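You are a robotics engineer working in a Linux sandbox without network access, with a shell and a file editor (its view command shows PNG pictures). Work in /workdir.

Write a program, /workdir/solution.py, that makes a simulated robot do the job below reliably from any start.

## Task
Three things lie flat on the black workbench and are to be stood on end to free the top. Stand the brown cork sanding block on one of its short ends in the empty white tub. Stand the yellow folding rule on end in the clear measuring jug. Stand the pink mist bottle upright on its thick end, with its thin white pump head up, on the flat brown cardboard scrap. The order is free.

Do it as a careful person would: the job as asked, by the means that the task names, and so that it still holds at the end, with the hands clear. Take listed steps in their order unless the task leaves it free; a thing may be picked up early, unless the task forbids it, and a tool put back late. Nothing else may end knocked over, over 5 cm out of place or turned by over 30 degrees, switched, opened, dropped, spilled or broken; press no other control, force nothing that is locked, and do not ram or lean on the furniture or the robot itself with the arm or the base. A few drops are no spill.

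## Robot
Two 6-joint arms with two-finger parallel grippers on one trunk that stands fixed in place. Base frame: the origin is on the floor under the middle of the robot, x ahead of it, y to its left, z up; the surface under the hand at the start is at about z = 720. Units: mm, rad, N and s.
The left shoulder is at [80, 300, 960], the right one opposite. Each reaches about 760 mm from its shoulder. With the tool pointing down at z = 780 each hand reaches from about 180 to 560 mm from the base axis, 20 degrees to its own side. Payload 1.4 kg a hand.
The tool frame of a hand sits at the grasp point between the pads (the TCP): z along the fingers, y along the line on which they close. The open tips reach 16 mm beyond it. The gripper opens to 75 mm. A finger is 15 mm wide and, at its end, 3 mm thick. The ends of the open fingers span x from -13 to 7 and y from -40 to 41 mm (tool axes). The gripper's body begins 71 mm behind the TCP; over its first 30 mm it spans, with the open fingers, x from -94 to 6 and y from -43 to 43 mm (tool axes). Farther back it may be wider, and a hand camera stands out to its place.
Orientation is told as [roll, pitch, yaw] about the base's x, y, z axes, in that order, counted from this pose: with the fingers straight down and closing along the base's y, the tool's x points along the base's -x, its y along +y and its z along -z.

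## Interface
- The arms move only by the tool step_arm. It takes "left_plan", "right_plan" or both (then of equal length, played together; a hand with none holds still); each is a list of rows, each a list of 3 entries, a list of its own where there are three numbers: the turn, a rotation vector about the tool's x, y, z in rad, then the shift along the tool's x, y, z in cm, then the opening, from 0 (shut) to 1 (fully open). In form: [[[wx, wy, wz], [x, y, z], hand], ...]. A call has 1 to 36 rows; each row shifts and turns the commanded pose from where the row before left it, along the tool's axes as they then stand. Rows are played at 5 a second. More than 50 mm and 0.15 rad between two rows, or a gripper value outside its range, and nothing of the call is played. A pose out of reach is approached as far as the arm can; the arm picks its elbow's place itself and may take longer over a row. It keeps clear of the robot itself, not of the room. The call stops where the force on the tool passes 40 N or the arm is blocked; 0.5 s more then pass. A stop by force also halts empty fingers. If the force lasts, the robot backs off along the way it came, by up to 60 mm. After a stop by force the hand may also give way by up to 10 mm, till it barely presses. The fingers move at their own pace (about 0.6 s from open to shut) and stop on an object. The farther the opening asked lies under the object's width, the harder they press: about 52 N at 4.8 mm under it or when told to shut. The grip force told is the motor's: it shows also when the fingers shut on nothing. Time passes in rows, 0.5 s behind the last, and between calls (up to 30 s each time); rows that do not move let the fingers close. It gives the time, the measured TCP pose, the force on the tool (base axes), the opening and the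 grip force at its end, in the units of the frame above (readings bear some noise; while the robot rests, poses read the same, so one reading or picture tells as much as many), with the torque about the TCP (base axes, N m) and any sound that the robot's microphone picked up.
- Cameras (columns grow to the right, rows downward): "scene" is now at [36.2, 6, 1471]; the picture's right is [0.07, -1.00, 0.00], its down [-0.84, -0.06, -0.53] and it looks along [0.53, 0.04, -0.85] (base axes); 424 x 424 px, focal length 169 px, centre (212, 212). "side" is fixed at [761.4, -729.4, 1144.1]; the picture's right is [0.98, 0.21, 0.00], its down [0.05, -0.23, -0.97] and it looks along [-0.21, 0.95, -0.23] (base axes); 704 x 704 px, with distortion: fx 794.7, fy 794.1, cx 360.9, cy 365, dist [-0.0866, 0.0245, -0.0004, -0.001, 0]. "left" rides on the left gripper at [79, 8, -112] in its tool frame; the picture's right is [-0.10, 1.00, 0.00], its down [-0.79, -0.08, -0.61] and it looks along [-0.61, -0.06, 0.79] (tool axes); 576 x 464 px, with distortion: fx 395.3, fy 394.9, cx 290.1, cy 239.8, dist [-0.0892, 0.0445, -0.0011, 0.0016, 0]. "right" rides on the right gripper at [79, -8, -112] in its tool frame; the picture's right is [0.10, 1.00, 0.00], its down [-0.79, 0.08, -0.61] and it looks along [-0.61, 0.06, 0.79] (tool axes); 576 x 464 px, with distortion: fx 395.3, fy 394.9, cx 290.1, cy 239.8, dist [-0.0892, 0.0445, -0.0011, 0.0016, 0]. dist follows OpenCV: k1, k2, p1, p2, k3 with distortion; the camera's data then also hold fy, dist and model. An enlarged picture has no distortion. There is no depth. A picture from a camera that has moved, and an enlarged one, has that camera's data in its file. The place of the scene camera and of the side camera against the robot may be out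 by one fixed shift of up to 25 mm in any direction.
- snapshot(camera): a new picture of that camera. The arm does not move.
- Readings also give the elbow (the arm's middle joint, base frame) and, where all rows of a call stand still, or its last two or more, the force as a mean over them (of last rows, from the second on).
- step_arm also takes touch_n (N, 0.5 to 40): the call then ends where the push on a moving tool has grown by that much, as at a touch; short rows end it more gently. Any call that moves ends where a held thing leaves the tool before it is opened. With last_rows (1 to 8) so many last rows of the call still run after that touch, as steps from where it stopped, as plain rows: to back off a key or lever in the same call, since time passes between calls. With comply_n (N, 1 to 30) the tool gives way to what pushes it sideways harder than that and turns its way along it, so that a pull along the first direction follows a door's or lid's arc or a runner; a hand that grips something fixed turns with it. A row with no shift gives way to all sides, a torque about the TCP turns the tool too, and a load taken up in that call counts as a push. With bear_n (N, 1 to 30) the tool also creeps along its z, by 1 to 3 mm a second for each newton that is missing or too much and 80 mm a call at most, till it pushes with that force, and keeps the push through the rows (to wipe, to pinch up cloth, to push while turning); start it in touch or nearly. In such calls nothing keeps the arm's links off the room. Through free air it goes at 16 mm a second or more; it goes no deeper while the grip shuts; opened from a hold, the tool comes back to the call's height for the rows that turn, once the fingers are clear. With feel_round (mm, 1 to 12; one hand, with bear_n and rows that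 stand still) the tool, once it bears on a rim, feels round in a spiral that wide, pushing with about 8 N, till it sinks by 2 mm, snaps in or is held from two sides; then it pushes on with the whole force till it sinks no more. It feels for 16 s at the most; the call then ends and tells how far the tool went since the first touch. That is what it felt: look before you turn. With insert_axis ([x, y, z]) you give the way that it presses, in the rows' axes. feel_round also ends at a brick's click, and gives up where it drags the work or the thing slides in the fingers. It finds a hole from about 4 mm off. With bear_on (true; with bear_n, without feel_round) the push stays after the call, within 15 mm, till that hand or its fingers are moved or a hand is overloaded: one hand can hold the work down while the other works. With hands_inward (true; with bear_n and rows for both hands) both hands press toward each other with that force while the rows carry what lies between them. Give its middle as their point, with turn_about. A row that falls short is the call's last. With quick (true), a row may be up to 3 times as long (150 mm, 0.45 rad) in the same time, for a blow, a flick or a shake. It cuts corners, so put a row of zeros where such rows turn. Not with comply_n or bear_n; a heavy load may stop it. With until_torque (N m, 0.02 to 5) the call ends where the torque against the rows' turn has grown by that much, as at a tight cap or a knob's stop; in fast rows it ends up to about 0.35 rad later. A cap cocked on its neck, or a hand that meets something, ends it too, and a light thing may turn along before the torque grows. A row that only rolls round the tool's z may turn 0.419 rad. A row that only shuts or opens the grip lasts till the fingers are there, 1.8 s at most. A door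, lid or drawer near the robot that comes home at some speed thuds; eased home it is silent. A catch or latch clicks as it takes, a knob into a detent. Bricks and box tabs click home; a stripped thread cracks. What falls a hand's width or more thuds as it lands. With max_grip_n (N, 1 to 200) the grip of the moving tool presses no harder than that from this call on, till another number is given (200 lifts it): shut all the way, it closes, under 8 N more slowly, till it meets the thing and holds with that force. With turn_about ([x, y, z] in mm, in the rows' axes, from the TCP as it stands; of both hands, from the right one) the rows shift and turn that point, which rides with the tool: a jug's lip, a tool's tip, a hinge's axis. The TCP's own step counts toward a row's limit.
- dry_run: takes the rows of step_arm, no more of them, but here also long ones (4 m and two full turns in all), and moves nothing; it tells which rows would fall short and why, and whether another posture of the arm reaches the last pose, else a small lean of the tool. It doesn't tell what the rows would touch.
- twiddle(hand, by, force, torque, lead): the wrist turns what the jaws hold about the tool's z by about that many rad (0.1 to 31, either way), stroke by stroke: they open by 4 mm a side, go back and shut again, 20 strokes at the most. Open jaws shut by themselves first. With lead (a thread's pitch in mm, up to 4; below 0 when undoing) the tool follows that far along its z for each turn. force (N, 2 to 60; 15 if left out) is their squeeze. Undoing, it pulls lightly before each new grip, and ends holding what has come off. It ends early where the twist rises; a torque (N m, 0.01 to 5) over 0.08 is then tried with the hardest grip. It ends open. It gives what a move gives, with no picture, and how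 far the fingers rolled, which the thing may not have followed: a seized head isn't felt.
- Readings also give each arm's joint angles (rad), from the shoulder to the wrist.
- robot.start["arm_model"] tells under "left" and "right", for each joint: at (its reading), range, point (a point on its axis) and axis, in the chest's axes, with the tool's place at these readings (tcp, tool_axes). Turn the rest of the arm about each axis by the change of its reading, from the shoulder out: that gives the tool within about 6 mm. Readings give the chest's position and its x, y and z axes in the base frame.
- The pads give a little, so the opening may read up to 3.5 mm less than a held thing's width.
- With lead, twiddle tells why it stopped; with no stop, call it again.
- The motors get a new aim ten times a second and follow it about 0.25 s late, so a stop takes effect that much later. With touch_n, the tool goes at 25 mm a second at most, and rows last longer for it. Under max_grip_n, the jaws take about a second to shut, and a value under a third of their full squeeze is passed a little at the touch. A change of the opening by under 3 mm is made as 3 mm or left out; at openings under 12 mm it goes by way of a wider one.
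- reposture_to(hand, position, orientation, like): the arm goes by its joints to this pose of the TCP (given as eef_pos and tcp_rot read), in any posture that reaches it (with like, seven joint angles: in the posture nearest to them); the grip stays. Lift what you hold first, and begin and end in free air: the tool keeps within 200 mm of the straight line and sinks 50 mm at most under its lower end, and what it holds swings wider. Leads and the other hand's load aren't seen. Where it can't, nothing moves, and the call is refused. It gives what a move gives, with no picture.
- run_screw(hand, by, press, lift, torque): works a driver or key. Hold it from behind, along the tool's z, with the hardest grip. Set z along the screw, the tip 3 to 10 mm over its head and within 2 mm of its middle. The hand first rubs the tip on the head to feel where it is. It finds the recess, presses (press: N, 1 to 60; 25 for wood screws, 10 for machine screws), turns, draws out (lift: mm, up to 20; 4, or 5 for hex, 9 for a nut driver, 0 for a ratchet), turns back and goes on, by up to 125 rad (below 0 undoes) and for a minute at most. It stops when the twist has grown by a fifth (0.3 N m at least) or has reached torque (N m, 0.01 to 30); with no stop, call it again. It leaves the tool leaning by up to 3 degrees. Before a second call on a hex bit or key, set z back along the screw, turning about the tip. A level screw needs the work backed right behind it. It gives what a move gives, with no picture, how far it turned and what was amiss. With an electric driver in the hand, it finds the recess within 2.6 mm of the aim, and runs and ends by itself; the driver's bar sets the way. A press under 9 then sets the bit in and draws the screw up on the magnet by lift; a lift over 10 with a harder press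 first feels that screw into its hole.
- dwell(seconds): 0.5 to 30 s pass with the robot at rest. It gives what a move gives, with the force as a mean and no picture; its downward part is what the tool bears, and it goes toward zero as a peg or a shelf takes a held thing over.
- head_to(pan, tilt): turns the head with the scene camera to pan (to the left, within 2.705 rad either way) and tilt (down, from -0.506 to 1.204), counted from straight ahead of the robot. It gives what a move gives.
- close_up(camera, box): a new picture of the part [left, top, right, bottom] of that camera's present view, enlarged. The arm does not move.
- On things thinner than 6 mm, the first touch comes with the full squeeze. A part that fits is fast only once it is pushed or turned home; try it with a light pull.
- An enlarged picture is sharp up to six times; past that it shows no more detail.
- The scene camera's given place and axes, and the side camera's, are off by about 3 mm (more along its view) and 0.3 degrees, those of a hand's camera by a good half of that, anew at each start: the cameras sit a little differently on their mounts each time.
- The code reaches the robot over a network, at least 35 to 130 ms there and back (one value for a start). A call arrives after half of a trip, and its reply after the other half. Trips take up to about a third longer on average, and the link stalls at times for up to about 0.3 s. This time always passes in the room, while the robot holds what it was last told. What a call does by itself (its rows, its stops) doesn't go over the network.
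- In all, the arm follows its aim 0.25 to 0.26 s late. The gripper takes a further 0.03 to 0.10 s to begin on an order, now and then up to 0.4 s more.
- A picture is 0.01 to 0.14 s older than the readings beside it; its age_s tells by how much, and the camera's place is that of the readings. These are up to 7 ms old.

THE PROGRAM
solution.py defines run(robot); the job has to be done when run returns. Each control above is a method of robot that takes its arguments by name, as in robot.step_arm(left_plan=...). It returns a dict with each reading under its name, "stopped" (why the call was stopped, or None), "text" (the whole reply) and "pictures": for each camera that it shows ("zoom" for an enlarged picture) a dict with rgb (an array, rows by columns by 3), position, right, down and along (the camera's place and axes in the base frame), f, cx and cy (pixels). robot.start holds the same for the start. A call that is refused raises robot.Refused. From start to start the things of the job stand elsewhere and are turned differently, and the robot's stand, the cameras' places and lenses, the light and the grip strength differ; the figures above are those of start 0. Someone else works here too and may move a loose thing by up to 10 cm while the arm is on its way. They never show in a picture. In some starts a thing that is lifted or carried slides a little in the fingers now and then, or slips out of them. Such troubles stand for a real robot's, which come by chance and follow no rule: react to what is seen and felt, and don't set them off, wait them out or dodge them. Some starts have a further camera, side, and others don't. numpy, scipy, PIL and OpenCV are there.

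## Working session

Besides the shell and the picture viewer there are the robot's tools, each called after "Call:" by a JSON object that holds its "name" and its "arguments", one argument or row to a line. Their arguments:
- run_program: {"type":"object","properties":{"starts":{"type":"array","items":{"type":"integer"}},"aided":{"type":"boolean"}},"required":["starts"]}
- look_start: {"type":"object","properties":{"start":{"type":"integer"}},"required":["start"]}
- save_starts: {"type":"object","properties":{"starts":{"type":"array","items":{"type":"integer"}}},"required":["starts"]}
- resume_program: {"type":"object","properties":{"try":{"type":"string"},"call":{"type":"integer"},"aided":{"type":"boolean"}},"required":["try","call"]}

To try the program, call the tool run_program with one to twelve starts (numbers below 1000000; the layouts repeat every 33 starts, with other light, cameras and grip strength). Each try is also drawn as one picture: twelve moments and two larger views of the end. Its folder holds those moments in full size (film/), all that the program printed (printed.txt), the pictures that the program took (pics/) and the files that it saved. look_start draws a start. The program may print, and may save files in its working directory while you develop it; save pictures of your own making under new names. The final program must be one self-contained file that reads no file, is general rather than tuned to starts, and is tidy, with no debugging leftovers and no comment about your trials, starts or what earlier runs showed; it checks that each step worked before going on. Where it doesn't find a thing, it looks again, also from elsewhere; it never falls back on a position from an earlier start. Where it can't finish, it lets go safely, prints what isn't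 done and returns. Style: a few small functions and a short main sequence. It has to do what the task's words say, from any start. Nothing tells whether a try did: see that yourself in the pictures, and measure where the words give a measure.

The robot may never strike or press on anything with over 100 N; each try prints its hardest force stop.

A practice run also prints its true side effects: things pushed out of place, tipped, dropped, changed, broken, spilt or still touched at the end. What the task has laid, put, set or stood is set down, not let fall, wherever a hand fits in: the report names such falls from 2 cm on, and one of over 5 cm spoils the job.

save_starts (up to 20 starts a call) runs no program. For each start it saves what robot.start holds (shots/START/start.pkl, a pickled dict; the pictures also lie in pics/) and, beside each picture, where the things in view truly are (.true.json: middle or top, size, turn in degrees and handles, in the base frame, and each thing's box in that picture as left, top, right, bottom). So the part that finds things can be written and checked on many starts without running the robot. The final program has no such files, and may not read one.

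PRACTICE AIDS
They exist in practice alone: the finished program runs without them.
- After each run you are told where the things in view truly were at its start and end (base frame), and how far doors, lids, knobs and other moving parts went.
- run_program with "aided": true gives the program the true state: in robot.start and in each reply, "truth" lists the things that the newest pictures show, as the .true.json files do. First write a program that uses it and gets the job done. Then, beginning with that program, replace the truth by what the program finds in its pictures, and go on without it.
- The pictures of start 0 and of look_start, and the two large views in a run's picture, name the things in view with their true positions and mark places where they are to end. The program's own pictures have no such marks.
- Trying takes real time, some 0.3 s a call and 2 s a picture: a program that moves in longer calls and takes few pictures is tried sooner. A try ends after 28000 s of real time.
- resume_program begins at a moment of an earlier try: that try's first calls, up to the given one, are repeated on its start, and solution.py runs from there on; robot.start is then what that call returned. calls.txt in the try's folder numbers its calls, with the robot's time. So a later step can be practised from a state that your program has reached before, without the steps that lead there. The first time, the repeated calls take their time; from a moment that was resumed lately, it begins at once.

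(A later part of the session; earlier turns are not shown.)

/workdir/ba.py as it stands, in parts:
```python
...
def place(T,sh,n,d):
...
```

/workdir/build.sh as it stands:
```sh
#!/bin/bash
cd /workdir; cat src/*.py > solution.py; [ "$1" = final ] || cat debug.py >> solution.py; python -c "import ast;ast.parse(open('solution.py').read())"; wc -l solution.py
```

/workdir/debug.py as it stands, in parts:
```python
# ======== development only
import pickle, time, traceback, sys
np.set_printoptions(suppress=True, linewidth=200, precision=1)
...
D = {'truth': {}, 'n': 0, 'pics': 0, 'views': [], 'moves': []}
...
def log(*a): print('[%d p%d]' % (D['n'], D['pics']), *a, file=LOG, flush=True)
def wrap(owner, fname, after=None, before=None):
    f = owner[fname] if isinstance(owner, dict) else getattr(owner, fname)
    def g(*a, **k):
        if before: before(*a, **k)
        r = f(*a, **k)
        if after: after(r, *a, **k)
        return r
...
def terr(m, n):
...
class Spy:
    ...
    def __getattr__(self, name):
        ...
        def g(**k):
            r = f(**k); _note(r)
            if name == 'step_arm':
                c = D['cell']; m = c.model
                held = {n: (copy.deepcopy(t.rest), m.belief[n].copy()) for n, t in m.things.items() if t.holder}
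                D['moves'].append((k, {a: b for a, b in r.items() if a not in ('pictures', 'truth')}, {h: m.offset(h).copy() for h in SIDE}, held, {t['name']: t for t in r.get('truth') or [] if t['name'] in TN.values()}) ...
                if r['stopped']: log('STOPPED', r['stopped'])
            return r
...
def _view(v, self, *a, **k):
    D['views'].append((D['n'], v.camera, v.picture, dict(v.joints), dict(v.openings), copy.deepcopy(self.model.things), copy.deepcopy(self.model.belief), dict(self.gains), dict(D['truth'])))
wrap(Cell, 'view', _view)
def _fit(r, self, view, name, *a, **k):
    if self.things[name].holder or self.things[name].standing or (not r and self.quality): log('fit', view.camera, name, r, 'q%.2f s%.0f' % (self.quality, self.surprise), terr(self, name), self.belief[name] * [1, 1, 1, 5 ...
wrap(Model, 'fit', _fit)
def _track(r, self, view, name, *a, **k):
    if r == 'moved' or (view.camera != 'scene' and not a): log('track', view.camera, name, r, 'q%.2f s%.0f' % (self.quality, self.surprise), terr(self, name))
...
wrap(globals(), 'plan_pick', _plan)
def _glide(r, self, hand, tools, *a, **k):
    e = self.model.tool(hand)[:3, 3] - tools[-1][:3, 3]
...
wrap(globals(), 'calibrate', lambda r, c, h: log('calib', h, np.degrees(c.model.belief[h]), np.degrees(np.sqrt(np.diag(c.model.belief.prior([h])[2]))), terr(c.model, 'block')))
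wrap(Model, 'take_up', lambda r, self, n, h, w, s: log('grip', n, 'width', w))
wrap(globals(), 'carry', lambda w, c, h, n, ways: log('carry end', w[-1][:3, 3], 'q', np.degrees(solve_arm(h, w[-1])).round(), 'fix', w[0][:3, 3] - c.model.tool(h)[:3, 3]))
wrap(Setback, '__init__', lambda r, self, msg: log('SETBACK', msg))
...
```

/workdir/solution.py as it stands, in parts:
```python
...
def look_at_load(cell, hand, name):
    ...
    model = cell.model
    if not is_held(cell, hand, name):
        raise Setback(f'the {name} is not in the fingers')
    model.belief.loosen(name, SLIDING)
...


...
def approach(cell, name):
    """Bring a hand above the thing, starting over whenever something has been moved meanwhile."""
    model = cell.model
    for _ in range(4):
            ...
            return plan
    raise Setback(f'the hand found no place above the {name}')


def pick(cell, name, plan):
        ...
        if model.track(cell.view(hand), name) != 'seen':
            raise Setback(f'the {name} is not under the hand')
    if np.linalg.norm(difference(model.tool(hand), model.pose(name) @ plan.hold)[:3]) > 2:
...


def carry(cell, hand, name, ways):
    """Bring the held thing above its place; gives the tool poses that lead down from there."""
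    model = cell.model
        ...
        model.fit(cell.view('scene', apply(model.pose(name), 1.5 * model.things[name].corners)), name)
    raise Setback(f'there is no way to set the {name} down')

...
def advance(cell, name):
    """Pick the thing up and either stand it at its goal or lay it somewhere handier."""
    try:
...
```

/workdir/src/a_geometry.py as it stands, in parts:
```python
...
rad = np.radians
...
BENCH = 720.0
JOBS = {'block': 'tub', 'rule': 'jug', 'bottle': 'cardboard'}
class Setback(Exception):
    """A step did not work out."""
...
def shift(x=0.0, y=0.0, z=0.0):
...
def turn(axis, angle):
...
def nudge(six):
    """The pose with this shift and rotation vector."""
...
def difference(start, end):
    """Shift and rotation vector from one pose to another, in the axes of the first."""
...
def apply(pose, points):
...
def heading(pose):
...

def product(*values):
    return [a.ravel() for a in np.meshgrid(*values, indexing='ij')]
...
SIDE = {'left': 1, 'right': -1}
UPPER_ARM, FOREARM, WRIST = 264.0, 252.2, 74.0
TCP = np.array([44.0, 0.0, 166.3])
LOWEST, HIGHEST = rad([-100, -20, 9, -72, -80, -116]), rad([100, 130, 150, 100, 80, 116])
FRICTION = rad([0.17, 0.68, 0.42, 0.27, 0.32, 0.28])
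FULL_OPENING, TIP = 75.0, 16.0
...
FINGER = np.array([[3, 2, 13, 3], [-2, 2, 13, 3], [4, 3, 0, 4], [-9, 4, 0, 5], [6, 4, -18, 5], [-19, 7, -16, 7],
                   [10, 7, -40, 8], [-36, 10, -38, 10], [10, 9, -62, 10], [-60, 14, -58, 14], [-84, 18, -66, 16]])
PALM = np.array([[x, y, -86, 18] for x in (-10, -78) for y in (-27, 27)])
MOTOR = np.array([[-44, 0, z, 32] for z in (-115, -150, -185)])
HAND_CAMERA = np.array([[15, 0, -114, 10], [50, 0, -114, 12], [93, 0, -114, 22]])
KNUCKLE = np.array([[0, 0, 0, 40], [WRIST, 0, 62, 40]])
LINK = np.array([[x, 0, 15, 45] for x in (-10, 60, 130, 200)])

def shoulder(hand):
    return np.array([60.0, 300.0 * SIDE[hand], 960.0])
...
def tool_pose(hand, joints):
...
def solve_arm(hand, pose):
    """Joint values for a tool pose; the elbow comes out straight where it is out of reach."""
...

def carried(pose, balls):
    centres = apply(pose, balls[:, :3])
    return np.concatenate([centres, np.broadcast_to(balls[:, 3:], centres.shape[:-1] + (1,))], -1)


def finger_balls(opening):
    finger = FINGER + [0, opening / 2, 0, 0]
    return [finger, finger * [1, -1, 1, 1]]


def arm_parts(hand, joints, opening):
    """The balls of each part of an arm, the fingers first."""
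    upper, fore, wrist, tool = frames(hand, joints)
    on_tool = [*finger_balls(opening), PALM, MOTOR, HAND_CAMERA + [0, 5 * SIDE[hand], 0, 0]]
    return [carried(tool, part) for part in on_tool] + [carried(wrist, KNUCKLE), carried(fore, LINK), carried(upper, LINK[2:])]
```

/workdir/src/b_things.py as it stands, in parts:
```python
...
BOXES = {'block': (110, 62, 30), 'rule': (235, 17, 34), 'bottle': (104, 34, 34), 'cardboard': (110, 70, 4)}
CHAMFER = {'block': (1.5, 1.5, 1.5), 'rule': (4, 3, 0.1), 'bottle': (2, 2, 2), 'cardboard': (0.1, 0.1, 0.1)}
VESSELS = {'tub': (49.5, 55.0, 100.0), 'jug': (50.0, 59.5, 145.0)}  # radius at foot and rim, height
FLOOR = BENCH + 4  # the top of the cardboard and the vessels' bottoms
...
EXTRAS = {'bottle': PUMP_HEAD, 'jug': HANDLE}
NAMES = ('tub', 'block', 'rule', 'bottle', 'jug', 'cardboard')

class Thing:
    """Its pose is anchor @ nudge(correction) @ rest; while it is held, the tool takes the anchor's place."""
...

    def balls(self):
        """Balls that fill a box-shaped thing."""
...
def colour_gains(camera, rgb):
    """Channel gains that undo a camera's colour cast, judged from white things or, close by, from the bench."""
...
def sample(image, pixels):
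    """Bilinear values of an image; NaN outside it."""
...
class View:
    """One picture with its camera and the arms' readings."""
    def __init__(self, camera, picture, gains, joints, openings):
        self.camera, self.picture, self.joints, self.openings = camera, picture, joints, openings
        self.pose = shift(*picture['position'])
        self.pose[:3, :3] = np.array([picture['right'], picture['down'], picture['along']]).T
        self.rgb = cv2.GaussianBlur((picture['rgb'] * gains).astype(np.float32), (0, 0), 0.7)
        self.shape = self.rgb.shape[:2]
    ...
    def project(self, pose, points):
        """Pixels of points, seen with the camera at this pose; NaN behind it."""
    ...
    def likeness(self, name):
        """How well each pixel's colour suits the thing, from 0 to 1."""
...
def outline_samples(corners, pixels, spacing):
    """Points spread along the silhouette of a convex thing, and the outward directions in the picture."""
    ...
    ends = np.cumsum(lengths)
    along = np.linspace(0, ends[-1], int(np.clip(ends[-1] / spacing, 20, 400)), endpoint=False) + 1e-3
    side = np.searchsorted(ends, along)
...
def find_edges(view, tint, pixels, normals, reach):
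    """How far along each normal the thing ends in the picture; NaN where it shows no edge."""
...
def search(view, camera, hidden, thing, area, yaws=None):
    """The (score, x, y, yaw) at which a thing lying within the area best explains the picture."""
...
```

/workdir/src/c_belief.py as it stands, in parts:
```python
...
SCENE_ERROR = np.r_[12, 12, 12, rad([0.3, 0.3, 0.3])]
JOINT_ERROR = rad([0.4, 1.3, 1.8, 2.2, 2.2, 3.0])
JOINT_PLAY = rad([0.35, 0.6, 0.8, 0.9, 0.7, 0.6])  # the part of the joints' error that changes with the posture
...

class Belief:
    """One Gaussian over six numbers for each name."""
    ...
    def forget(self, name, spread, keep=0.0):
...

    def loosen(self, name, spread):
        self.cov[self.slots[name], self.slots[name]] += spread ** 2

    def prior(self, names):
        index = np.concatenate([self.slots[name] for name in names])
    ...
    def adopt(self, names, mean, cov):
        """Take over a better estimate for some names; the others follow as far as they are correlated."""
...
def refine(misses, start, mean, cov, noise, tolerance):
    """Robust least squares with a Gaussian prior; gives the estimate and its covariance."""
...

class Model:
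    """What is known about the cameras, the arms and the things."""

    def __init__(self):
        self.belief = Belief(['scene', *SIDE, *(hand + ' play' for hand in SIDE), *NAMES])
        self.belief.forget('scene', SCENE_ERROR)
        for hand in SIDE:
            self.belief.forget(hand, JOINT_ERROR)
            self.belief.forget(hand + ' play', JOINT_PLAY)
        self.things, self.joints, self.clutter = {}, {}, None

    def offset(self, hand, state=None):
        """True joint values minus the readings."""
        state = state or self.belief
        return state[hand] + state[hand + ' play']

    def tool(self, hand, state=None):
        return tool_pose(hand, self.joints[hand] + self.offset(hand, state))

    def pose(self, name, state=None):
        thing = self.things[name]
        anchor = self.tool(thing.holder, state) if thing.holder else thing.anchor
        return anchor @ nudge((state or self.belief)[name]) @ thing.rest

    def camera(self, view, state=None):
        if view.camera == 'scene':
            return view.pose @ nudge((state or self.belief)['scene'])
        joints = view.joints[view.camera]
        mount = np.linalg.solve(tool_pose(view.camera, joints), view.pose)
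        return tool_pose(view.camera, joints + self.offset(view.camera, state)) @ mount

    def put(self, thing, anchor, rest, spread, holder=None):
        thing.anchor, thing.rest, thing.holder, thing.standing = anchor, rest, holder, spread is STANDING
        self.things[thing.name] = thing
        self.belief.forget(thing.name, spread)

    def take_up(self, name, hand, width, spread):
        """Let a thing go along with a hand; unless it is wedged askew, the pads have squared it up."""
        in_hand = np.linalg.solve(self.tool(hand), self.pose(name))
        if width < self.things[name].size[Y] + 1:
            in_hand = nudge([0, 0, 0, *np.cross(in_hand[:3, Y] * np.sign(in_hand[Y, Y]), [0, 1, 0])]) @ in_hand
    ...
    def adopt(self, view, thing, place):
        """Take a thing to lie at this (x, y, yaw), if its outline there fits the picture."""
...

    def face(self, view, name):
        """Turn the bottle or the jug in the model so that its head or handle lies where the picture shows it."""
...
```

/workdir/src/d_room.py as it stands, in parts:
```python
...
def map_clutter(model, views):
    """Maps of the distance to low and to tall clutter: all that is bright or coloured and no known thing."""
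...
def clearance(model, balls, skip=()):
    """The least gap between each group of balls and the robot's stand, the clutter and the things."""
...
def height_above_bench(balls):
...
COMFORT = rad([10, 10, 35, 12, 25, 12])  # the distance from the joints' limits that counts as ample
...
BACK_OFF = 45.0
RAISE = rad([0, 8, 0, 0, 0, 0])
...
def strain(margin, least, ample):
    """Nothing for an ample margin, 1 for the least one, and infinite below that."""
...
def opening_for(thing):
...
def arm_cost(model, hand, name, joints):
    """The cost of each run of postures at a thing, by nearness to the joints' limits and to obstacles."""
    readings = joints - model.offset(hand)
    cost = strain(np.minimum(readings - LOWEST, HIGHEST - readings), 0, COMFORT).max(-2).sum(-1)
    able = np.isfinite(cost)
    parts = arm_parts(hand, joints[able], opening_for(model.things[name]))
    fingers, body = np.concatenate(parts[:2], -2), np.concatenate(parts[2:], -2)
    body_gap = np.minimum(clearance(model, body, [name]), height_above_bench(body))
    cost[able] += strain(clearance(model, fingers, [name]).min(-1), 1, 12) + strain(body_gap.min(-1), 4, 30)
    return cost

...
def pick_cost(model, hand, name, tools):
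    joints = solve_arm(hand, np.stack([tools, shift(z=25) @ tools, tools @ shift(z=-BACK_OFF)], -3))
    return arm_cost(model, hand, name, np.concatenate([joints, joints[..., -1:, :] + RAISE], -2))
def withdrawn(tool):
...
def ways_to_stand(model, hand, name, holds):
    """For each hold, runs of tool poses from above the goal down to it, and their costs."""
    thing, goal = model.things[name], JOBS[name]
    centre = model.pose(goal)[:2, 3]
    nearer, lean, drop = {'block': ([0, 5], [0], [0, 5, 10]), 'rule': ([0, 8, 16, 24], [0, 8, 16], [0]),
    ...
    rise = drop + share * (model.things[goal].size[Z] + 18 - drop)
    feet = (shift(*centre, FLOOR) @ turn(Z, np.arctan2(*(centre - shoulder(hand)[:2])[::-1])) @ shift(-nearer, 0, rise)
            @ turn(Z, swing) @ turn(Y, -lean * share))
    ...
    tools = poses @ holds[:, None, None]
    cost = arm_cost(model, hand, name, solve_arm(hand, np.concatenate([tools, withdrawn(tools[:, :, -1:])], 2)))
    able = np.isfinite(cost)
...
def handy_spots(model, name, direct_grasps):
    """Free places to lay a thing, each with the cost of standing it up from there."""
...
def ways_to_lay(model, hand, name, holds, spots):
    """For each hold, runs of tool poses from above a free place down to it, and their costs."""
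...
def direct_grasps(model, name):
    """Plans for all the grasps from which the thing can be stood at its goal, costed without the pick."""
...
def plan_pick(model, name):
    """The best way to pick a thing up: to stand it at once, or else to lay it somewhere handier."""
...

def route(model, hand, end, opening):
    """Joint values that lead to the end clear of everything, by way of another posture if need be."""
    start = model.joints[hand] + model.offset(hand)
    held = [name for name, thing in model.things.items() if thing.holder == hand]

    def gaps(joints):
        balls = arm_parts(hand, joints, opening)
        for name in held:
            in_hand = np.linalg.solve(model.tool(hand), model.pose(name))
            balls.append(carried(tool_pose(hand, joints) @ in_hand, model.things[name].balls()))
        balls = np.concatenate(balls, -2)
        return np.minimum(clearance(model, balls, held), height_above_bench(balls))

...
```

```bash
cd /workdir && mkdir -p old && cp -r src old/src_v1 && cp debug.py old/debug_v1.py && python - <<'E'
import re
s=open('src/a_geometry.py').read()
i=s.index('def shoulder(hand):')
s=s[:i]+'''def carried(pose, balls):
    centres = apply(pose, balls[:, :3])
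    return np.concatenate([centres, np.broadcast_to(balls[:, 3:], centres.shape[:-1] + (1,))], -1)


def finger_balls(opening):
    finger = FINGER + [0, opening / 2, 0, 0]
    return [finger, finger * [1, -1, 1, 1]]


class Arm:
    """The kinematics of an arm whose joints stand at their readings plus an offset."""

    def __init__(self, hand, offset=0.0, drift=0.0):
        self.side, self.offset = SIDE[hand], offset
        self.shoulder = np.array([60.0, 300.0 * self.side, 960.0]) + drift

    def frames(self, joints):
        """Poses of upper arm, forearm, wrist and tool."""
        yaw, rise, bend, pitch, swing, roll = np.moveaxis(joints + self.offset, -1, 0)
        upper = shift(*self.shoulder) @ turn(Z, yaw) @ shift(20) @ turn(Y, -rise)
        fore = upper @ shift(UPPER_ARM) @ turn(Y, bend)
        wrist = fore @ shift(FOREARM) @ turn(Y, pitch)
        tool = wrist @ shift(WRIST) @ turn(Z, swing) @ turn(Y, np.pi / 2) @ turn(Z, roll) @ shift(*TCP)
        return upper, fore, wrist, tool

    def tool(self, joints):
        return self.frames(joints)[-1]

    def solve(self, pose):
        """Joint readings for a tool pose; the elbow comes out straight where it is out of reach."""
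        centre = pose[..., :3, 3] - pose[..., :3, :3] @ TCP - self.shoulder
        yaw = np.arctan2(centre[..., Y], centre[..., X])
        local = turn(Z, -yaw) @ pose
        swing = np.arcsin(np.clip(local[..., Y, Z], -1, 1))
        pitch = np.arctan2(-local[..., Z, Z], local[..., X, Z])
        roll = np.arctan2(local[..., Y, X], local[..., Y, Y])
        out = np.hypot(centre[..., X], centre[..., Y]) - 20 - WRIST * np.cos(pitch)
        up = centre[..., Z] + WRIST * np.sin(pitch)
        bend = np.arccos(np.clip((out ** 2 + up ** 2 - UPPER_ARM ** 2 - FOREARM ** 2) / (2 * UPPER_ARM * FOREARM), -1, 1))
        rise = np.arctan2(up, out) + np.arctan2(FOREARM * np.sin(bend), UPPER_ARM + FOREARM * np.cos(bend))
        return np.stack([yaw, rise, bend, pitch + rise - bend, swing, roll], -1) - self.offset

    def parts(self, joints, opening):
        """The balls of each part of the arm, the fingers first."""
        upper, fore, wrist, tool = self.frames(joints)
        on_tool = [*finger_balls(opening), PALM, MOTOR, HAND_CAMERA + [0, 5 * self.side, 0, 0]]
        links = [carried(wrist, KNUCKLE), carried(fore, LINK), carried(upper, LINK[2:])]
        return [carried(tool, part) for part in on_tool] + links


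'''
open('src/a_geometry.py','w').write(s)

s=open('src/b_things.py').read()
i,j=s.index('class Thing:'),s.index('    def balls(self):')
s=s[:i]+'''# How far a thing's pose may be off: shifts and turns.
LYING = np.r_[12, 12, 0.3, rad([0.1, 0.1, 8])]
TUMBLED = np.r_[12, 12, 6, rad([8, 8, 8])]
STANDING = np.r_[15, 15, 1, rad([8, 8, 25])]
IN_HAND = np.r_[2, 0.5, 2, rad([0.7, 1.5, 0.7])]
ASKEW = np.r_[3, 2, 3, rad([5, 3, 3])]
SLIDING = np.r_[7, 0.5, 7, rad([0.7, 12, 0.7])]


class Thing:
    """Its pose is anchor @ nudge(correction) @ rest; while it is held, the tool takes the anchor's place."""

    def __init__(self, name, rolled=False):
        self.name, self.rolled = name, rolled
        self.anchor = self.rest = self.spread = self.holder = None
        if name in VESSELS:
            foot, rim, height = VESSELS[name]
            self.size = np.array([2 * rim, 2 * rim, height])
            angle, top = product(rad(np.arange(0, 360, 10)), [0, 1])
            radius = np.where(top, rim, foot)
            self.corners = np.stack([radius * np.cos(angle), radius * np.sin(angle), (top - 0.5) * height], -1)
        else:
            order = [X, Z, Y] if rolled else [X, Y, Z]
            self.size, cut = np.array(BOXES[name], float)[order], np.array(CHAMFER[name])[order]
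            signs = np.stack(product([-1, -0.6, 0.6, 1], [-1, 1], [-1, 1]), -1)
            self.corners = np.vstack([signs * (self.size / 2 - cut * (1 - keep)) for keep in np.eye(3)])

    def placed(self, anchor, rest, spread, holder=None):
        thing = copy.copy(self)
        thing.anchor, thing.rest, thing.spread, thing.holder = anchor, rest, spread, holder
        return thing

    def laid(self, x, y, yaw, spread=LYING):
        return self.placed(shift(x, y, BENCH), turn(Z, yaw) @ shift(z=self.size[Z] / 2), spread)

    def stood(self, pose):
        foot = self.foot(pose)
        return self.placed(shift(*foot[:2], FLOOR), shift(*-foot) @ pose, STANDING)

    def foot(self, pose):
        """The middle of the lower end."""
        return pose[:3, 3] - pose[:3, X] * np.sign(pose[Z, X]) * self.size[X] / 2

    def sides(self):
        """The thing itself and, where that differs, the same on its other long side."""
        return [self, Thing(self.name, not self.rolled)] if self.name in ('block', 'rule') else [self]

'''+s[j:]
s=s.replace('''        self.pose = shift(*picture['position'])
        self.pose[:3, :3] = np.array([picture['right'], picture['down'], picture['along']]).T
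''','''        self.pose = shift(*picture['position'])
        self.pose[:3, :3] = np.transpose([picture['right'], picture['down'], picture['along']])
''')
s=s.replace("20, 400))","20, 600))")
s=s.rstrip('\n')+'''


def find_slit(view, camera):
    """Where across the tool the dark slit between the shut fingers shows, for a camera pose in the tool's axes."""
    across = np.arange(-6, 6, 0.1)
    points = np.stack(np.broadcast_arrays(8, across[:, None], np.arange(-46, -33)), -1)
    light = np.log(sample(view.light, view.project(camera, points)).mean(1) + 5)
    darkness = np.convolve(np.median(light) - light, np.ones(23) / 23, 'same')
    return across[darkness.argmax()] if darkness.max() > 0.3 else 0.0


'''
open('src/b_things.py','w').write(s)

s=open('src/c_belief.py').read()
i,j=s.index('JOINT_ERROR ='),s.index('class Belief:')
s=s[:i]+'''JOINT_ERROR = rad([0.5, 0.45, 0.6, 2.2, 1.7, 2.8])
JOINT_PLAY = rad([0.15, 0.2, 0.25, 0.4, 0.25, 0.4])  # the part of the joints' error that changes with the posture
GOOD_FIT = 0.6  # the share of an outline that has to lie on edges


'''+s[j:]
s=s.replace('''    def loosen(self, name, spread):
        self.cov[self.slots[name], self.slots[name]] += spread ** 2

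''','')
s=s[:s.index('class Model:')]+'''class Model:
    """What is known about the cameras, the arms and the things."""

    def __init__(self, joints):
        self.belief = Belief(['scene', *SIDE, *(hand + ' play' for hand in SIDE), *NAMES])
        self.belief.forget('scene', SCENE_ERROR)
        for hand in SIDE:
            self.belief.forget(hand, JOINT_ERROR)
            self.belief.forget(hand + ' play', JOINT_PLAY)
        self.home, self.joints = joints, dict(joints)
        self.things, self.mounts, self.clutter = {}, {}, None

    def arm(self, hand, state=None):
        """The true arm.  In the home posture the readings tell the TCP's place rightly, whatever the offsets."""
        state, home = state or self.belief, self.home[hand]
        drift = (Arm(hand).tool(home) - Arm(hand, state[hand]).tool(home))[:3, 3]
        return Arm(hand, state[hand] + state[hand + ' play'], drift)

    def tool(self, hand, state=None):
        return self.arm(hand, state).tool(self.joints[hand])

    def camera(self, view, state=None):
        if view.camera == 'scene':
            return view.pose @ nudge((state or self.belief)['scene'])
        return self.arm(view.camera, state).tool(view.joints[view.camera]) @ self.mounts[view.camera]

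    def pose(self, name, state=None):
        thing = self.things[name]
        anchor = self.tool(thing.holder, state) if thing.holder else thing.anchor
        return anchor @ nudge((state or self.belief)[name]) @ thing.rest

    def hold(self, name):
        """The pose of the tool in the axes of the thing that it holds."""
        return np.linalg.solve(self.pose(name), self.tool(self.things[name].holder))

    def stands(self, name):
        return name in self.things and abs(self.pose(name)[Z, X]) > 0.7

    def put(self, thing):
        self.things[thing.name] = thing
        self.belief.forget(thing.name, thing.spread)

    def take_up(self, name, hand, width, spread):
        """Let a thing go along with a hand; unless it is wedged askew, the pads have squared it up."""
        in_hand = np.linalg.solve(self.tool(hand), self.pose(name))
        if width < self.things[name].size[Y] + 1:
            in_hand = nudge([0, 0, 0, *np.cross(in_hand[:3, Y] * np.sign(in_hand[Y, Y]), [0, 1, 0])]) @ in_hand
            in_hand[Y, 3] = 0
        self.put(self.things[name].placed(None, in_hand, spread, hand))

    def hidden(self, view, ignore=()):
        """Mask of the pixels that show the robot or a known thing."""
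        parts = []
        for hand in SIDE:
            own = self.arm(hand).parts(view.joints[hand], view.openings[hand])
            parts += own[:4] if hand == view.camera else own
        for name, thing in self.things.items():
            if name not in ignore:
                parts.append(carried(self.pose(name), np.c_[thing.corners, np.zeros(len(thing.corners))]))
                parts += [carried(self.pose(name), EXTRAS[name])] if name in EXTRAS else []
        return view.cover(self.camera(view), parts, 5 if view.camera == 'scene' else 2)

    def fit(self, view, name, seen_at=None):
        """Fit a thing's outline to a picture.  A good fit is learnt from and gives its quality, any other 0."""
        thing, tint, eye = self.things[name], view.tint(name), self.camera(view)[:3, 3]
        far = {other: np.linalg.norm(self.pose(other)[:3, 3] - eye) for other in self.things}
        inside = self.stands(name) and not thing.holder
        hidden = self.hidden(view, [other for other in far if far[other] >= far[name] or inside and other == JOBS[name]])
        lowest = BENCH + 75 if inside and name == 'block' else 0
        hands = {view.camera, thing.holder} & set(SIDE)
        names = [name, *hands, *(hand + ' play' for hand in hands)] + ['scene'] * (view.camera == 'scene')
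        _, mean, cov = self.belief.prior(names)
        mean, cov = np.r_[mean, 0], np.pad(cov, (0, 1)) + np.diag(np.r_[0 * mean, 0.5])  # last: the edges' bias

        def state(values):
            return dict(zip(names, values[:-1].reshape(-1, 6)))

        def pixels(values, points):
            return view.project(self.camera(view, state(values)), apply(self.pose(name, state(values)), points))

        def misses(values):
            return ((pixels(values, points) - edges) * normals).sum(1) + values[-1]

        self.quality = self.surprise = 0
        values, corners = mean, thing.corners[np.isfinite(pixels(mean, thing.corners)).all(1)]
        if seen_at is not None:
            wanted = view.project(self.camera(view), apply(seen_at, corners))
            values, _ = refine(lambda v: (pixels(v, corners) - wanted).ravel(), mean, mean, cov, 5, 100)
        for reach in (24, 14, 8, 5, 3)[0 if far[name] < 250 else 1:]:
            corners = corners[np.isfinite(pixels(values, corners)).all(1)]
            if len(corners) < 16:
                return 0
            points, normals = outline_samples(corners, pixels(values, corners), 5)
            at = pixels(values, points)
            shown = (sample(hidden, at) == 0) & (sample(hidden, at + 4 * normals) == 0)
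            shown &= apply(self.pose(name, state(values)), points)[:, Z] > lowest
            if shown.sum() < np.clip(len(points) / 5, 12, 40):
                return 0
            found = find_edges(view, tint, at[shown], normals[shown], reach)
            good = np.isfinite(found)
            if good.sum() < 8:
                return 0
            points, normals = points[shown][good], normals[shown][good]
            edges = at[shown][good] + found[good, None] * normals
            values, spread = refine(misses, values, mean, cov, np.sqrt(good.sum() / 15), reach / 3)
        quality = (np.abs(misses(values)) < (2.8 if far[name] < 250 else 1.8)).sum() / shown.sum()
        surprise = (values - mean) @ np.linalg.solve(cov, values - mean)
        self.quality, self.surprise = quality, surprise
        if quality < GOOD_FIT or surprise > 30:
            return 0
        self.belief.adopt(names, values[:-1], spread[:-1, :-1])
        return quality - surprise / 100

    def choose(self, guesses):
        """Of several (merit, view, thing), take over the one that fits best; False if none fits."""
        trials = []
        for merit, view, thing in guesses:
            trial = copy.copy(self)
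            trial.things, trial.belief = dict(self.things), copy.deepcopy(self.belief)
            trial.put(thing)
            quality = trial.fit(view, thing.name)
            trials += [(merit + quality, trial, view, thing)] if quality else []
        if trials:
            _, trial, view, thing = max(trials, key=lambda tried: tried[0])
            self.things, self.belief = trial.things, trial.belief
            if thing.name in EXTRAS and not (thing.holder or self.stands(thing.name)):
                self.face(view, thing.name)
        return bool(trials)

    def track(self, view, name, doubt=12):
        """Look for a thing where it should be and around there; tells 'seen', 'moved' or None."""
        thing, pose, close = self.things[name], self.pose(name), view.camera != 'scene'
        if self.stands(name):
            return 'seen' if self.fit(view, name) else None
        camera, hidden = self.camera(view), self.hidden(view, NAMES if close else [name])
        x, y, yaw = *pose[:2, 3], heading(pose)
        here = search(view, camera, hidden, thing, square(x, y, doubt), yaw + rad([-6, -3, 0, 3, 6]))
        elsewhere = [(search(view, camera, hidden, shape, square(x, y, 130)), shape)
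                     for shape in (thing.sides() if close else [thing])]
        if self.choose((score, view, shape.laid(*place)) for (score, *place), shape in elsewhere
                       if score > max(0.72, here[0] + (0.1 if shape is thing else 0.2))):
            return 'moved'
        seen_at = shift(*here[1:3], pose[Z, 3]) @ turn(Z, yaw if name in VESSELS else here[3])
        fits = here[0] > 0.4 and self.fit(view, name, seen_at) or self.fit(view, name)
        return 'seen' if fits or here[0] > 0.7 else None

'''+s[s.index('    def face(self'):]
open('src/c_belief.py','w').write(s)

s=open('src/a_geometry.py').read()
s=s.replace('''def product(*values):''','''def square(x, y, reach):
    return x - reach, x + reach, y - reach, y + reach


def product(*values):''')
open('src/a_geometry.py','w').write(s)

s=open('src/d_room.py').read()
s=s.replace('''    readings = joints - model.offset(hand)
    cost = strain(np.minimum(readings - LOWEST, HIGHEST - readings), 0, COMFORT).max(-2).sum(-1)
    able = np.isfinite(cost)
    parts = arm_parts(hand, joints[able], opening_for(model.things[name]))
    fingers, body = np.concatenate(parts[:2], -2), np.concatenate(parts[2:], -2)
    body_gap = np.minimum(clearance(model, body, [name]), height_above_bench(body))
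    cost[able] += strain(clearance(model, fingers, [name]).min(-1), 1, 12) + strain(body_gap.min(-1), 4, 30)
''','''    cost = strain(np.minimum(joints - LOWEST, HIGHEST - joints), 0, COMFORT).max(-2).sum(-1)
    able = np.isfinite(cost)
    parts = model.arm(hand).parts(joints[able], opening_for(model.things[name]))
    fingers, body = np.concatenate(parts[:2], -2), np.concatenate(parts[2:], -2)
    finger_gap = np.minimum(clearance(model, fingers, [name]), 3 * height_above_bench(fingers))
    body_gap = np.minimum(clearance(model, body, [name]), height_above_bench(body))
    cost[able] += strain(finger_gap.min(-1), 0, 12) + strain(body_gap.min(-1), 4, 30)
''')
s=s.replace("solve_arm(hand, np.stack","model.arm(hand).solve(np.stack")
s=s.replace('''    thing, goal = model.things[name], JOBS[name]
    centre =''','''    thing, goal, arm = model.things[name], JOBS[name], model.arm(hand)
    centre =''')
s=s.replace("shoulder(hand)[:2]","arm.shoulder[:2]").replace("solve_arm(hand, np.concatenate","arm.solve(np.concatenate")
s=s.replace('''    start = model.joints[hand] + model.offset(hand)
''','''    start, arm = model.joints[hand], model.arm(hand)
''')
s=s.replace('''        balls = arm_parts(hand, joints, opening)
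        for name in held:
            in_hand = np.linalg.solve(model.tool(hand), model.pose(name))
            balls.append(carried(tool_pose(hand, joints) @ in_hand, model.things[name].balls()))
        balls = np.concatenate(balls, -2)
''','''        loads = [carried(arm.tool(joints) @ np.linalg.inv(model.hold(name)), model.things[name].balls()) for name in held]
        balls = np.concatenate(arm.parts(joints, opening) + loads, -2)
''')
s=s.replace("[name for name, thing in model.things.items() if thing.holder == hand]","held_by(model, hand)")
s=s.replace('''def route(model''','''def held_by(model, hand):
    return [name for name, thing in model.things.items() if thing.holder == hand]


def route(model''')
open('src/d_room.py','w').write(s)
E
cat > src/e_cell.py <<'E'
# ---------------------------------------------------------------- the robot

READY = rad([0, 95, 95, 70, 0, 0])
PARKED = rad([50, 102, 103, 70, 0, 0])
LOOKOUTS = rad([[-30, 85, 85, 80, 0, 0], [-25, 74, 85, 70, 10, 50]])
STRIPS = ((-330, 200), (130, 620))  # the spans in y of the two pictures that cover the bench
WORK_AREA = (200, 900, -420, 620)


def mirrored(hand, joints):
    """A posture of the left arm, for either arm."""
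    return joints * [SIDE[hand], 1, 1, 1, SIDE[hand], SIDE[hand]]


def joint_readings(reply, hand):
    tool = shift(*reply[hand + '_eef_pos'])
    tool[:3, :3] = Rotation.from_euler('xyz', reply[hand + '_tcp_rot']).as_matrix() * [-1, 1, -1]
    return Arm(hand).solve(tool)


def tool_steps(hand, path):
    tools = Arm(hand).tool(np.array(path))
    return np.array([difference(a, b) for a, b in zip(tools, tools[1:])])


def paced(hand, path, stride):
    """Joint values for each row along a path, with a soft start and end."""
    path = np.vstack([path[0], *(np.linspace(a, b, 9)[1:] for a, b in zip(path, path[1:]))])
    shifts, turns = np.linalg.norm(tool_steps(hand, path).reshape(-1, 2, 3), axis=2).T
    way = np.r_[0, np.cumsum(np.maximum(shifts, 330 * turns))]
    count = int(way[-1] / stride) + (4 if way[-1] > 20 else 2)
    speed = np.minimum(np.minimum(np.arange(count), np.arange(count)[::-1]) + 1, 3.5)
    return np.stack([np.interp(np.cumsum(speed) / speed.sum() * way[-1], way, column) for column in path.T], -1)


class Cell:
    """The robot, and the model kept in step with it."""

    def __init__(self, robot):
        self.robot, self.overview, self.gains = robot, robot.start['pictures']['scene'], {}
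        self.model = Model({hand: joint_readings(robot.start, hand) for hand in SIDE})
        self.widths = {hand: robot.start[hand + '_width'] for hand in SIDE}
        self.openings = dict.fromkeys(SIDE, FULL_OPENING)  # as last commanded
        self.aims = dict(self.model.joints)  # the joint values last commanded
        self.lags = dict.fromkeys(SIDE, 0.0)  # how far friction keeps the joints behind their aims
        self.picked_at = {}  # the tool's pose at its last grip

    def note(self, reply):
        for hand in SIDE:
            joints = joint_readings(reply, hand)
            travel = np.linalg.norm(joints - self.model.joints[hand])
            self.model.belief.forget(hand + ' play', JOINT_PLAY, keep=np.exp(-travel / 2))
            self.model.joints[hand], self.widths[hand] = joints, reply[hand + '_width']

    def play(self, hand, steps):
        rows = [[step[3:].tolist(), (step[:3] / 10).tolist(), self.openings[hand] / FULL_OPENING] for step in steps]
        for first in range(0, len(rows), 36):
            try:
                reply = self.robot.step_arm(**{hand + '_plan': rows[first:first + 36]})
                self.note(reply)
            except self.robot.Refused as refusal:
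                reply = {'stopped': f'refused: {refusal}'}
            if reply['stopped']:
                self.aims[hand], self.lags[hand] = self.model.joints[hand], 0.0
                raise Setback(f'the {hand} arm did not get through ({reply["stopped"]})')

    def grip(self, hand, opening):
        if opening != self.openings[hand]:
            self.openings[hand] = opening
            self.play(hand, np.zeros((2, 6)))

    def follow(self, hand, path, stride=34, touching=False):
        """Move through these joint values, leading each joint by its friction."""
        start = self.model.joints[hand]
        targets, aims = paced(hand, [start, *path], stride), [self.aims[hand]]
        for target, change in zip(targets, np.diff(targets, axis=0, prepend=[start])):
            self.lags[hand] = np.clip(self.lags[hand] + 5 * change, -FRICTION, FRICTION)
            aims.append(target + self.lags[hand])
        self.play(hand, tool_steps(hand, aims))
        self.aims[hand] = aims[-1] if touching else self.model.joints[hand] + self.lags[hand]

    def glide(self, hand, *tools, stride=14):
        """Move through these tool poses; gives what is missing to the last one, in the tool's axes."""
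        self.follow(hand, self.model.arm(hand).solve(np.array(tools)), stride)
        return difference(self.model.tool(hand), tools[-1])

    def travel(self, hand, end):
        for joints in route(self.model, hand, end, self.widths[hand]):
            self.follow(hand, [joints], 34 if self.openings[hand] else 28)

    def park(self, hand):
        if np.abs(self.model.joints[hand] - mirrored(hand, PARKED)).max() > 0.1:
            self.travel(hand, mirrored(hand, PARKED))

    def view(self, camera, points=None):
        """A new picture from a hand, or an enlarged one of these points from the head."""
        if camera == 'scene':
            overview = View(camera, self.overview, 1, {}, {})
            pixels = overview.project(self.model.camera(overview), np.array(points, float))
            half = np.clip(np.ptp(pixels, axis=0).max() / 2, 36, min(overview.shape) / 2)
            middle = np.clip((pixels.min(0) + pixels.max(0)) / 2, half, np.array(overview.shape[::-1]) - half)
            box = [int(round(value)) for value in (*(middle - half), *(middle + half))]
            picture = self.robot.close_up(camera=camera, box=box)['pictures']['zoom']
        else:
            picture = self.robot.snapshot(camera=camera)['pictures'][camera]
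        if camera not in self.gains:
            self.gains[camera] = colour_gains(camera, picture['rgb'])
        return View(camera, picture, self.gains[camera], dict(self.model.joints), dict(self.widths))

    def view_of(self, name):
        return self.view('scene', apply(self.model.pose(name), 1.5 * self.model.things[name].corners))

    def bench_views(self):
        return [self.view('scene', [(x, y, z) for x, z in ((240, BENCH), (880, BENCH + 160)) for y in strip])
                for strip in STRIPS]


E
cat > src/f_steps.py <<'E'
# ---------------------------------------------------------------- looking

def track_all(model, views):
    """Follow up the things that rest on the bench; tells for each 'seen', 'moved' or None."""
    news = {}
    for name in [name for name, thing in model.things.items() if not (thing.holder or model.stands(name))]:
        centre = model.pose(name)[None, :3, 3]
        off_centre = [np.abs(view.project(model.camera(view), centre) - view.shape[0] / 2).max() for view in views]
        for index in np.argsort(off_centre):
            news[name] = news.get(name) or model.track(views[index], name)
    return news


def lying_guesses(model, views, name):
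    """Where on the bench the thing may lie: on either long side, flat or propped up."""
    for view in views:
        for thing in Thing(name).sides():
            score, *place = search(view, model.camera(view), model.hidden(view), thing, WORK_AREA)
            if score > 0.7:
                yield score - 1 - 0.15 * thing.rolled, view, thing.laid(*place)
            if score > 0.55 and name in JOBS:
                yield score - 1.2 - 0.15 * thing.rolled, view, thing.laid(*place, TUMBLED)


def standing_guesses(model, view, name):
    """The ways to stand or lean at the goal that best cover the thing's colour in a picture."""
    thing, goal, random = Thing(name), JOBS[name], np.random.default_rng(0)
    x, y, roll, pitch, yaw = random.uniform(-1, 1, (5, 20000))
    reach, lean = {'block': (25, 0.4), 'rule': (40, 0.5), 'bottle': (70, 0)}[name]
    poses = (shift(*model.pose(goal)[:2, 3], FLOOR) @ shift(reach * x, reach * y) @ turn(X, lean * roll)
             @ turn(Y, lean * pitch) @ turn(Z, yaw * np.pi / 2 + np.pi) @ turn(Y, np.pi / 2) @ shift(-thing.size[X] / 2))
    points = 0.9 * thing.corners[thing.corners[:, X] < (0 if name == 'block' else np.inf)]
    cover = np.nan_to_num(sample(view.likeness(name), view.project(model.camera(view), apply(poses, points)))).mean(1)
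    return [(0, view, thing.stood(poses[best])) for best in np.argsort(-cover)[:6] if cover[best] > 0.5]


def find(cell, views, name):
    """Search the bench and the thing's goal for a thing that is not where it was."""
    model, goal = cell.model, JOBS.get(name)
    model.things.pop(name, None)
    guesses = list(lying_guesses(model, views, name))
    if goal in model.things:
        view = cell.view('scene', model.pose(goal)[:3, 3] + np.stack(product([-110, 110], [-110, 110], [-20, 130]), -1))
        guesses += standing_guesses(model, view, name)
    return model.choose(guesses)


def survey(cell):
    """With the arms out of the way, see where all the things are and map the clutter."""
    model = cell.model
    for hand in SIDE:
        cell.park(hand)
    views = cell.bench_views()
    news = track_all(model, views)
    for name in NAMES:
        if not (news.get(name) or model.stands(name) and model.fit(cell.view_of(name), name)):
            find(cell, views, name)
    model.clutter = map_clutter(model, views)


def centre_camera(cell, hand):
    """Learn where the hand's camera sits, across the tool by the shut fingers."""
    cell.grip(hand, 0)
    view = cell.view(hand)
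    mount = np.linalg.solve(Arm(hand).tool(view.joints[hand]), view.pose)
    cell.model.mounts[hand] = shift(y=-find_slit(view, mount)) @ mount
    cell.grip(hand, FULL_OPENING)


def look_around(cell, hand):
    """Look over the bench with a hand: that shows the arm's joint offsets, and things that the head misses."""
    model, doubt = cell.model, 45
    for posture in LOOKOUTS:
        cell.travel(hand, mirrored(hand, posture))
        if hand not in model.mounts:
            centre_camera(cell, hand)
        view, news = cell.view(hand), track_all(model, cell.bench_views())
        for name in sorted(filter(news.get, news), key=lambda name: np.linalg.norm(model.pose(name) - view.pose)):
            if model.track(view, name, doubt) == 'seen':
                doubt = 20
        for name in NAMES:
            if name not in model.things:
                find(cell, [view], name)
    cell.park(hand)


def is_held(cell, hand, name):
    return cell.openings[hand] == 0 and -6 < cell.widths[hand] - cell.model.things[name].size[Y] < 14


def look_at_load(cell, hand, name):
    """Make sure that the thing is still held, and see whether it has slid in the fingers."""
    if not is_held(cell, hand, name):
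        raise Setback(f'the {name} is not in the fingers')
    thing, view, in_hand = cell.model.things[name], cell.view(hand), np.linalg.inv(cell.model.hold(name))
    cell.model.choose([(0, view, thing.placed(None, in_hand, thing.spread, hand)),
                       (-0.08, view, thing.placed(None, in_hand, np.maximum(thing.spread, SLIDING), hand))])
    cell.model.things[name].spread = thing.spread


def is_done(model, name):
    """Whether the thing stands on its end, with its foot in or on its goal."""
    if not (model.stands(name) and JOBS[name] in model.things):
        return False
    pose, goal = model.pose(name), JOBS[name]
    foot = apply(np.linalg.inv(model.pose(goal)), model.things[name].foot(pose)[None])[0, :2]
    if goal in VESSELS:
        return np.linalg.norm(foot) < VESSELS[goal][0] and (name == 'rule' or abs(pose[Z, X]) > np.cos(rad(18)))
    return (np.abs(foot) < model.things[goal].size[:2] / 2 - 8).all() and -pose[Z, X] > np.cos(rad(18))


# ---------------------------------------------------------------- handling

def approach(cell, name):
    """Bring a hand above the thing, starting over whenever something has been moved meanwhile."""
    model = cell.model
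    for _ in range(4):
        plan = plan_pick(model, name)
        for hand in set(SIDE) - {plan.hand}:
            cell.park(hand)
        cell.grip(plan.hand, opening_for(model.things[name]))
        cell.travel(plan.hand, model.arm(plan.hand).solve(model.pose(name) @ plan.hold @ shift(z=-BACK_OFF)) + RAISE)
        view = cell.view(plan.hand)
        news = [*track_all(model, cell.bench_views()).values(), model.track(view, name)]
        if 'moved' not in news and pick_cost(model, plan.hand, name, model.pose(name) @ plan.hold[None])[0] < np.inf:
            return plan
    raise Setback(f'the hand found no place above the {name}')


def straddle(cell, name, plan):
    """Lower the open fingers on either side of the thing, lining them up before they pass its top."""
    model, hand = cell.model, plan.hand

    def go(back):
        return cell.glide(hand, model.pose(name) @ plan.hold @ shift(z=-back))

    go(BACK_OFF)
    if model.track(cell.view(hand), name) != 'seen':
        raise Setback(f'the {name} is not under the hand')
    for back in (38, 35, 32, 30):
        if abs(go(back)[Y]) < 1.2:
            break
    for back in (22, 12, 0):
        if go(back)[Z] > 6:
            raise Setback(f'the fingers do not get down beside the {name}')
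    if model.track(cell.view(hand), name) == 'moved':
        raise Setback(f'the {name} has been moved')


def pick(cell, name, plan):
    model, hand = cell.model, plan.hand
    straddle(cell, name, plan)
    cell.grip(hand, 0)
    cell.picked_at[hand] = model.tool(hand)
    model.take_up(name, hand, cell.widths[hand], IN_HAND if plan.direct else ASKEW)
    lifted = model.arm(hand).solve(shift(z=25) @ model.tool(hand))
    cell.follow(hand, [lifted, lifted + RAISE / 2], 14)
    look_at_load(cell, hand, name)


def carry(cell, hand, name, ways):
    """Bring the held thing above its place; gives the tool poses that lead down from there."""
    model = cell.model
    for attempt in range(5):
        (tools,), (cost,) = ways(model.hold(name)[None])
        away = np.abs(model.arm(hand).solve(tools[:, 0]) - model.joints[hand]).max(1)
        best = (cost + (3 * np.minimum(away, 0.2) if attempt else 0)).argmin()
        if cost[best] == np.inf:
            break
        if attempt and np.linalg.norm(difference(model.tool(hand), tools[best, 0]) * [1, 1, 1, 200, 200, 200]) < 18:
            return tools[best]
        cell.travel(hand, model.arm(hand).solve(tools[best, 0]))
        look_at_load(cell, hand, name)
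        track_all(model, cell.bench_views())
        model.fit(cell.view_of(name), name)
    raise Setback(f'there is no way to set the {name} down')


def descend(cell, hand, way):
    """Go down a way in steps until the soft arm is held up, and ease off; tells the height above the way's end."""
    model, end = cell.model, way[-1, Z, 3]
    way = np.array([*way, shift(z=-24) @ way[-1]])
    levels, joints = way[::-1, Z, 3] - end, model.arm(hand).solve(way[::-1])
    for level in [*np.linspace(levels[-1], 12, int(levels[-1] / 16) + 1), *range(8, -24, -4)]:
        cell.follow(hand, [[np.interp(level, levels, column) for column in joints.T]], 14, touching=level < 12)
        if model.tool(hand)[Z, 3] - end - level > (3 if level < 12 else 8):
            break
    cell.follow(hand, [model.joints[hand]], touching=True)
    return model.tool(hand)[Z, 3] - end


def set_down(cell, hand, name, ways):
    """Carry the thing to its place and lower it till it rests there; go up again if the place has changed."""
    model = cell.model
    for _ in range(3):
        way = carry(cell, hand, name, ways)
        height = descend(cell, hand, way)
        if height < 14 and track_all(model, cell.bench_views())[JOBS[name]] != 'moved':
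            return
        cell.glide(hand, *(tool for tool in way[:0:-1] if tool[Z, 3] > way[-1, Z, 3] + height), way[0])
    raise Setback(f'the {name} does not come to rest')


def back_away(cell, hand):
    back = cell.model.arm(hand).solve(cell.model.tool(hand) @ shift(z=np.array([-20, -BACK_OFF])))
    cell.follow(hand, [*back, back[-1] + RAISE], 18)


def let_lie(cell, hand, name):
    thing, pose = cell.model.things[name], cell.model.pose(name)
    cell.model.put(thing.laid(*pose[:2, 3], heading(pose)))
    cell.grip(hand, opening_for(thing))
    back_away(cell, hand)


def stand(cell, hand, name):
    model = cell.model
    set_down(cell, hand, name, lambda holds: ways_to_stand(model, hand, name, holds))
    model.put(model.things[name].stood(model.pose(name)))
    cell.grip(hand, opening_for(model.things[name]))
    cell.glide(hand, withdrawn(model.tool(hand)), stride=10)


def lay(cell, hand, name):
    spots = handy_spots(cell.model, name, direct_grasps(cell.model, name))
    set_down(cell, hand, name, lambda holds: ways_to_lay(cell.model, hand, name, holds, spots))
    let_lie(cell, hand, name)


def put_back(cell, hand, name):
    """Return the held thing to where it was picked up."""
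    way = shift(z=np.array([60, 30, 0])) @ cell.picked_at[hand]
    cell.travel(hand, cell.model.arm(hand).solve(way[0]))
    descend(cell, hand, way)
    let_lie(cell, hand, name)


def free_hand(cell, hand):
    """After a setback: put back what the hand still holds, or draw it away from whatever it is at."""
    model = cell.model
    for name in held_by(model, hand):
        if is_held(cell, hand, name):
            return put_back(cell, hand, name)
        del model.things[name]
    if model.tool(hand)[Z, 3] < BENCH + 130:
        cell.grip(hand, max(cell.openings[hand], 30))
        back_away(cell, hand)
    cell.grip(hand, FULL_OPENING)


def attempt(step, *arguments):
    """Run a step; tells whether it went through."""
    try:
        step(*arguments)
    except Setback as setback:
        print(f'{step.__name__}: {setback}')
        return False
    return True


def advance(cell, name):
    """Pick the thing up and either stand it at its goal or lay it somewhere handier."""
    plan = approach(cell, name)
    pick(cell, name, plan)
    (stand if plan.direct else lay)(cell, plan.hand, name)


def take_stock(cell):
    """Survey the bench, and look for whatever is missing from elsewhere."""
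    survey(cell)
    for hand in SIDE:
        if hand not in cell.model.mounts or len(cell.model.things) < len(NAMES):
            look_around(cell, hand)


def run(robot):
    cell = Cell(robot)
    model, tries = cell.model, dict.fromkeys(JOBS, 0)
    for hand in SIDE:
        attempt(cell.follow, hand, [READY, mirrored(hand, PARKED)])
    while True:
        attempt(take_stock, cell)
        open_jobs = [name for name in JOBS if not is_done(model, name) and tries[name] < 10]
        if not open_jobs:
            break
        name = min(open_jobs, key=lambda name: tries[name] // 5)
        tries[name] += 1
        if not (name in model.things and JOBS[name] in model.things):
            tries[name] += 4
        elif not attempt(advance, cell, name):
            for hand in SIDE:
                any(attempt(free_hand, cell, hand) for _ in range(3))
    for name in JOBS:
        if not is_done(model, name):
            print(f'Not done: the {name} does not stand at the {JOBS[name]}.')
E
python - <<'E'
s=open('/workdir/debug.py').read()
s=s.replace("{h: m.offset(h).copy() for h in SIDE}","{h: m.arm(h).offset.copy() for h in SIDE}")
s=s.replace("dict(self.gains), dict(D['truth'])))","dict(self.gains), dict(D['truth']), dict(self.model.home), dict(self.model.mounts)))")
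i,j=s.index('def _fit'),s.index('def _track')
s=s[:i]+'''def _fit(r, self, view, name, *a, **k):
    if self.things[name].holder or self.stands(name) or (not r and self.quality) or self is not D['cell'].model and D['pics'] > 6: log('fit' if self is D['cell'].model else '  try', view.camera, name, 'ok' if r else 'NO', 'q%.2f s%.0f' % (self.quality, self.surprise), terr(self, name), self.belief[name] * [1, 1, 1, 57, 57, 57] if self.things[name].holder else 'rolled' * self.things[name].rolled)
wrap(Model, 'fit', _fit)
'''+s[j:]
i,j=s.index('def _glide'),s.index("wrap(Model, 'take_up'")
s=s[:i]+'''wrap(Cell, 'glide', lambda r, self, hand, *a, **k: log('glide', hand, 'miss', r[:3], 'F', D['reply'][hand + '_force']))
def _follow(r, self, hand, path, stride=34, touching=False):
    if sys._getframe(2).f_code.co_name == 'descend': D.setdefault('steps', []).append((self.model.tool(hand) - self.model.arm(hand).tool(np.array(path[-1])))[:3, 3])
wrap(Cell, 'follow', _follow)
def _descend(r, cell, hand, way):
    S = np.array(D.pop('steps'))[:-1]; n = held_by(cell.model, hand)[0]
    log('descend %.1f' % r, 'lag z', S[:, 2], 'xy', np.hypot(S[:, 0], S[:, 1]).round().astype(int), 'F', D['reply'][hand + '_force'], terr(cell.model, n))
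wrap(globals(), 'descend', _descend)
wrap(globals(), 'find', lambda r, c, v, n: log('find', n, r, terr(c.model, n)) if (not r or D['pics'] > 6) else None)
wrap(globals(), 'find_slit', lambda r, *a: log('slit %.1f' % r))
wrap(globals(), 'look_around', lambda r, c, h: log('calib', h, np.degrees(c.model.belief[h]), np.degrees(np.sqrt(np.diag(c.model.belief.prior([h])[2]))), terr(c.model, 'block')))
'''+s[j:]
s=s.replace("np.degrees(solve_arm(h, w[-1]))","np.degrees(c.model.arm(h).solve(w[-1]))")
s=s.replace("    def g(*a, **k):\n        if before","    @functools.wraps(f)\n    def g(*a, **k):\n        if before").replace("import pickle,","import functools, pickle,")
open('/workdir/debug.py','w').write(s)
E
./build.sh; python -m pyflakes solution.py 2>/dev/null | head
```

```text
1289 solution.py
```

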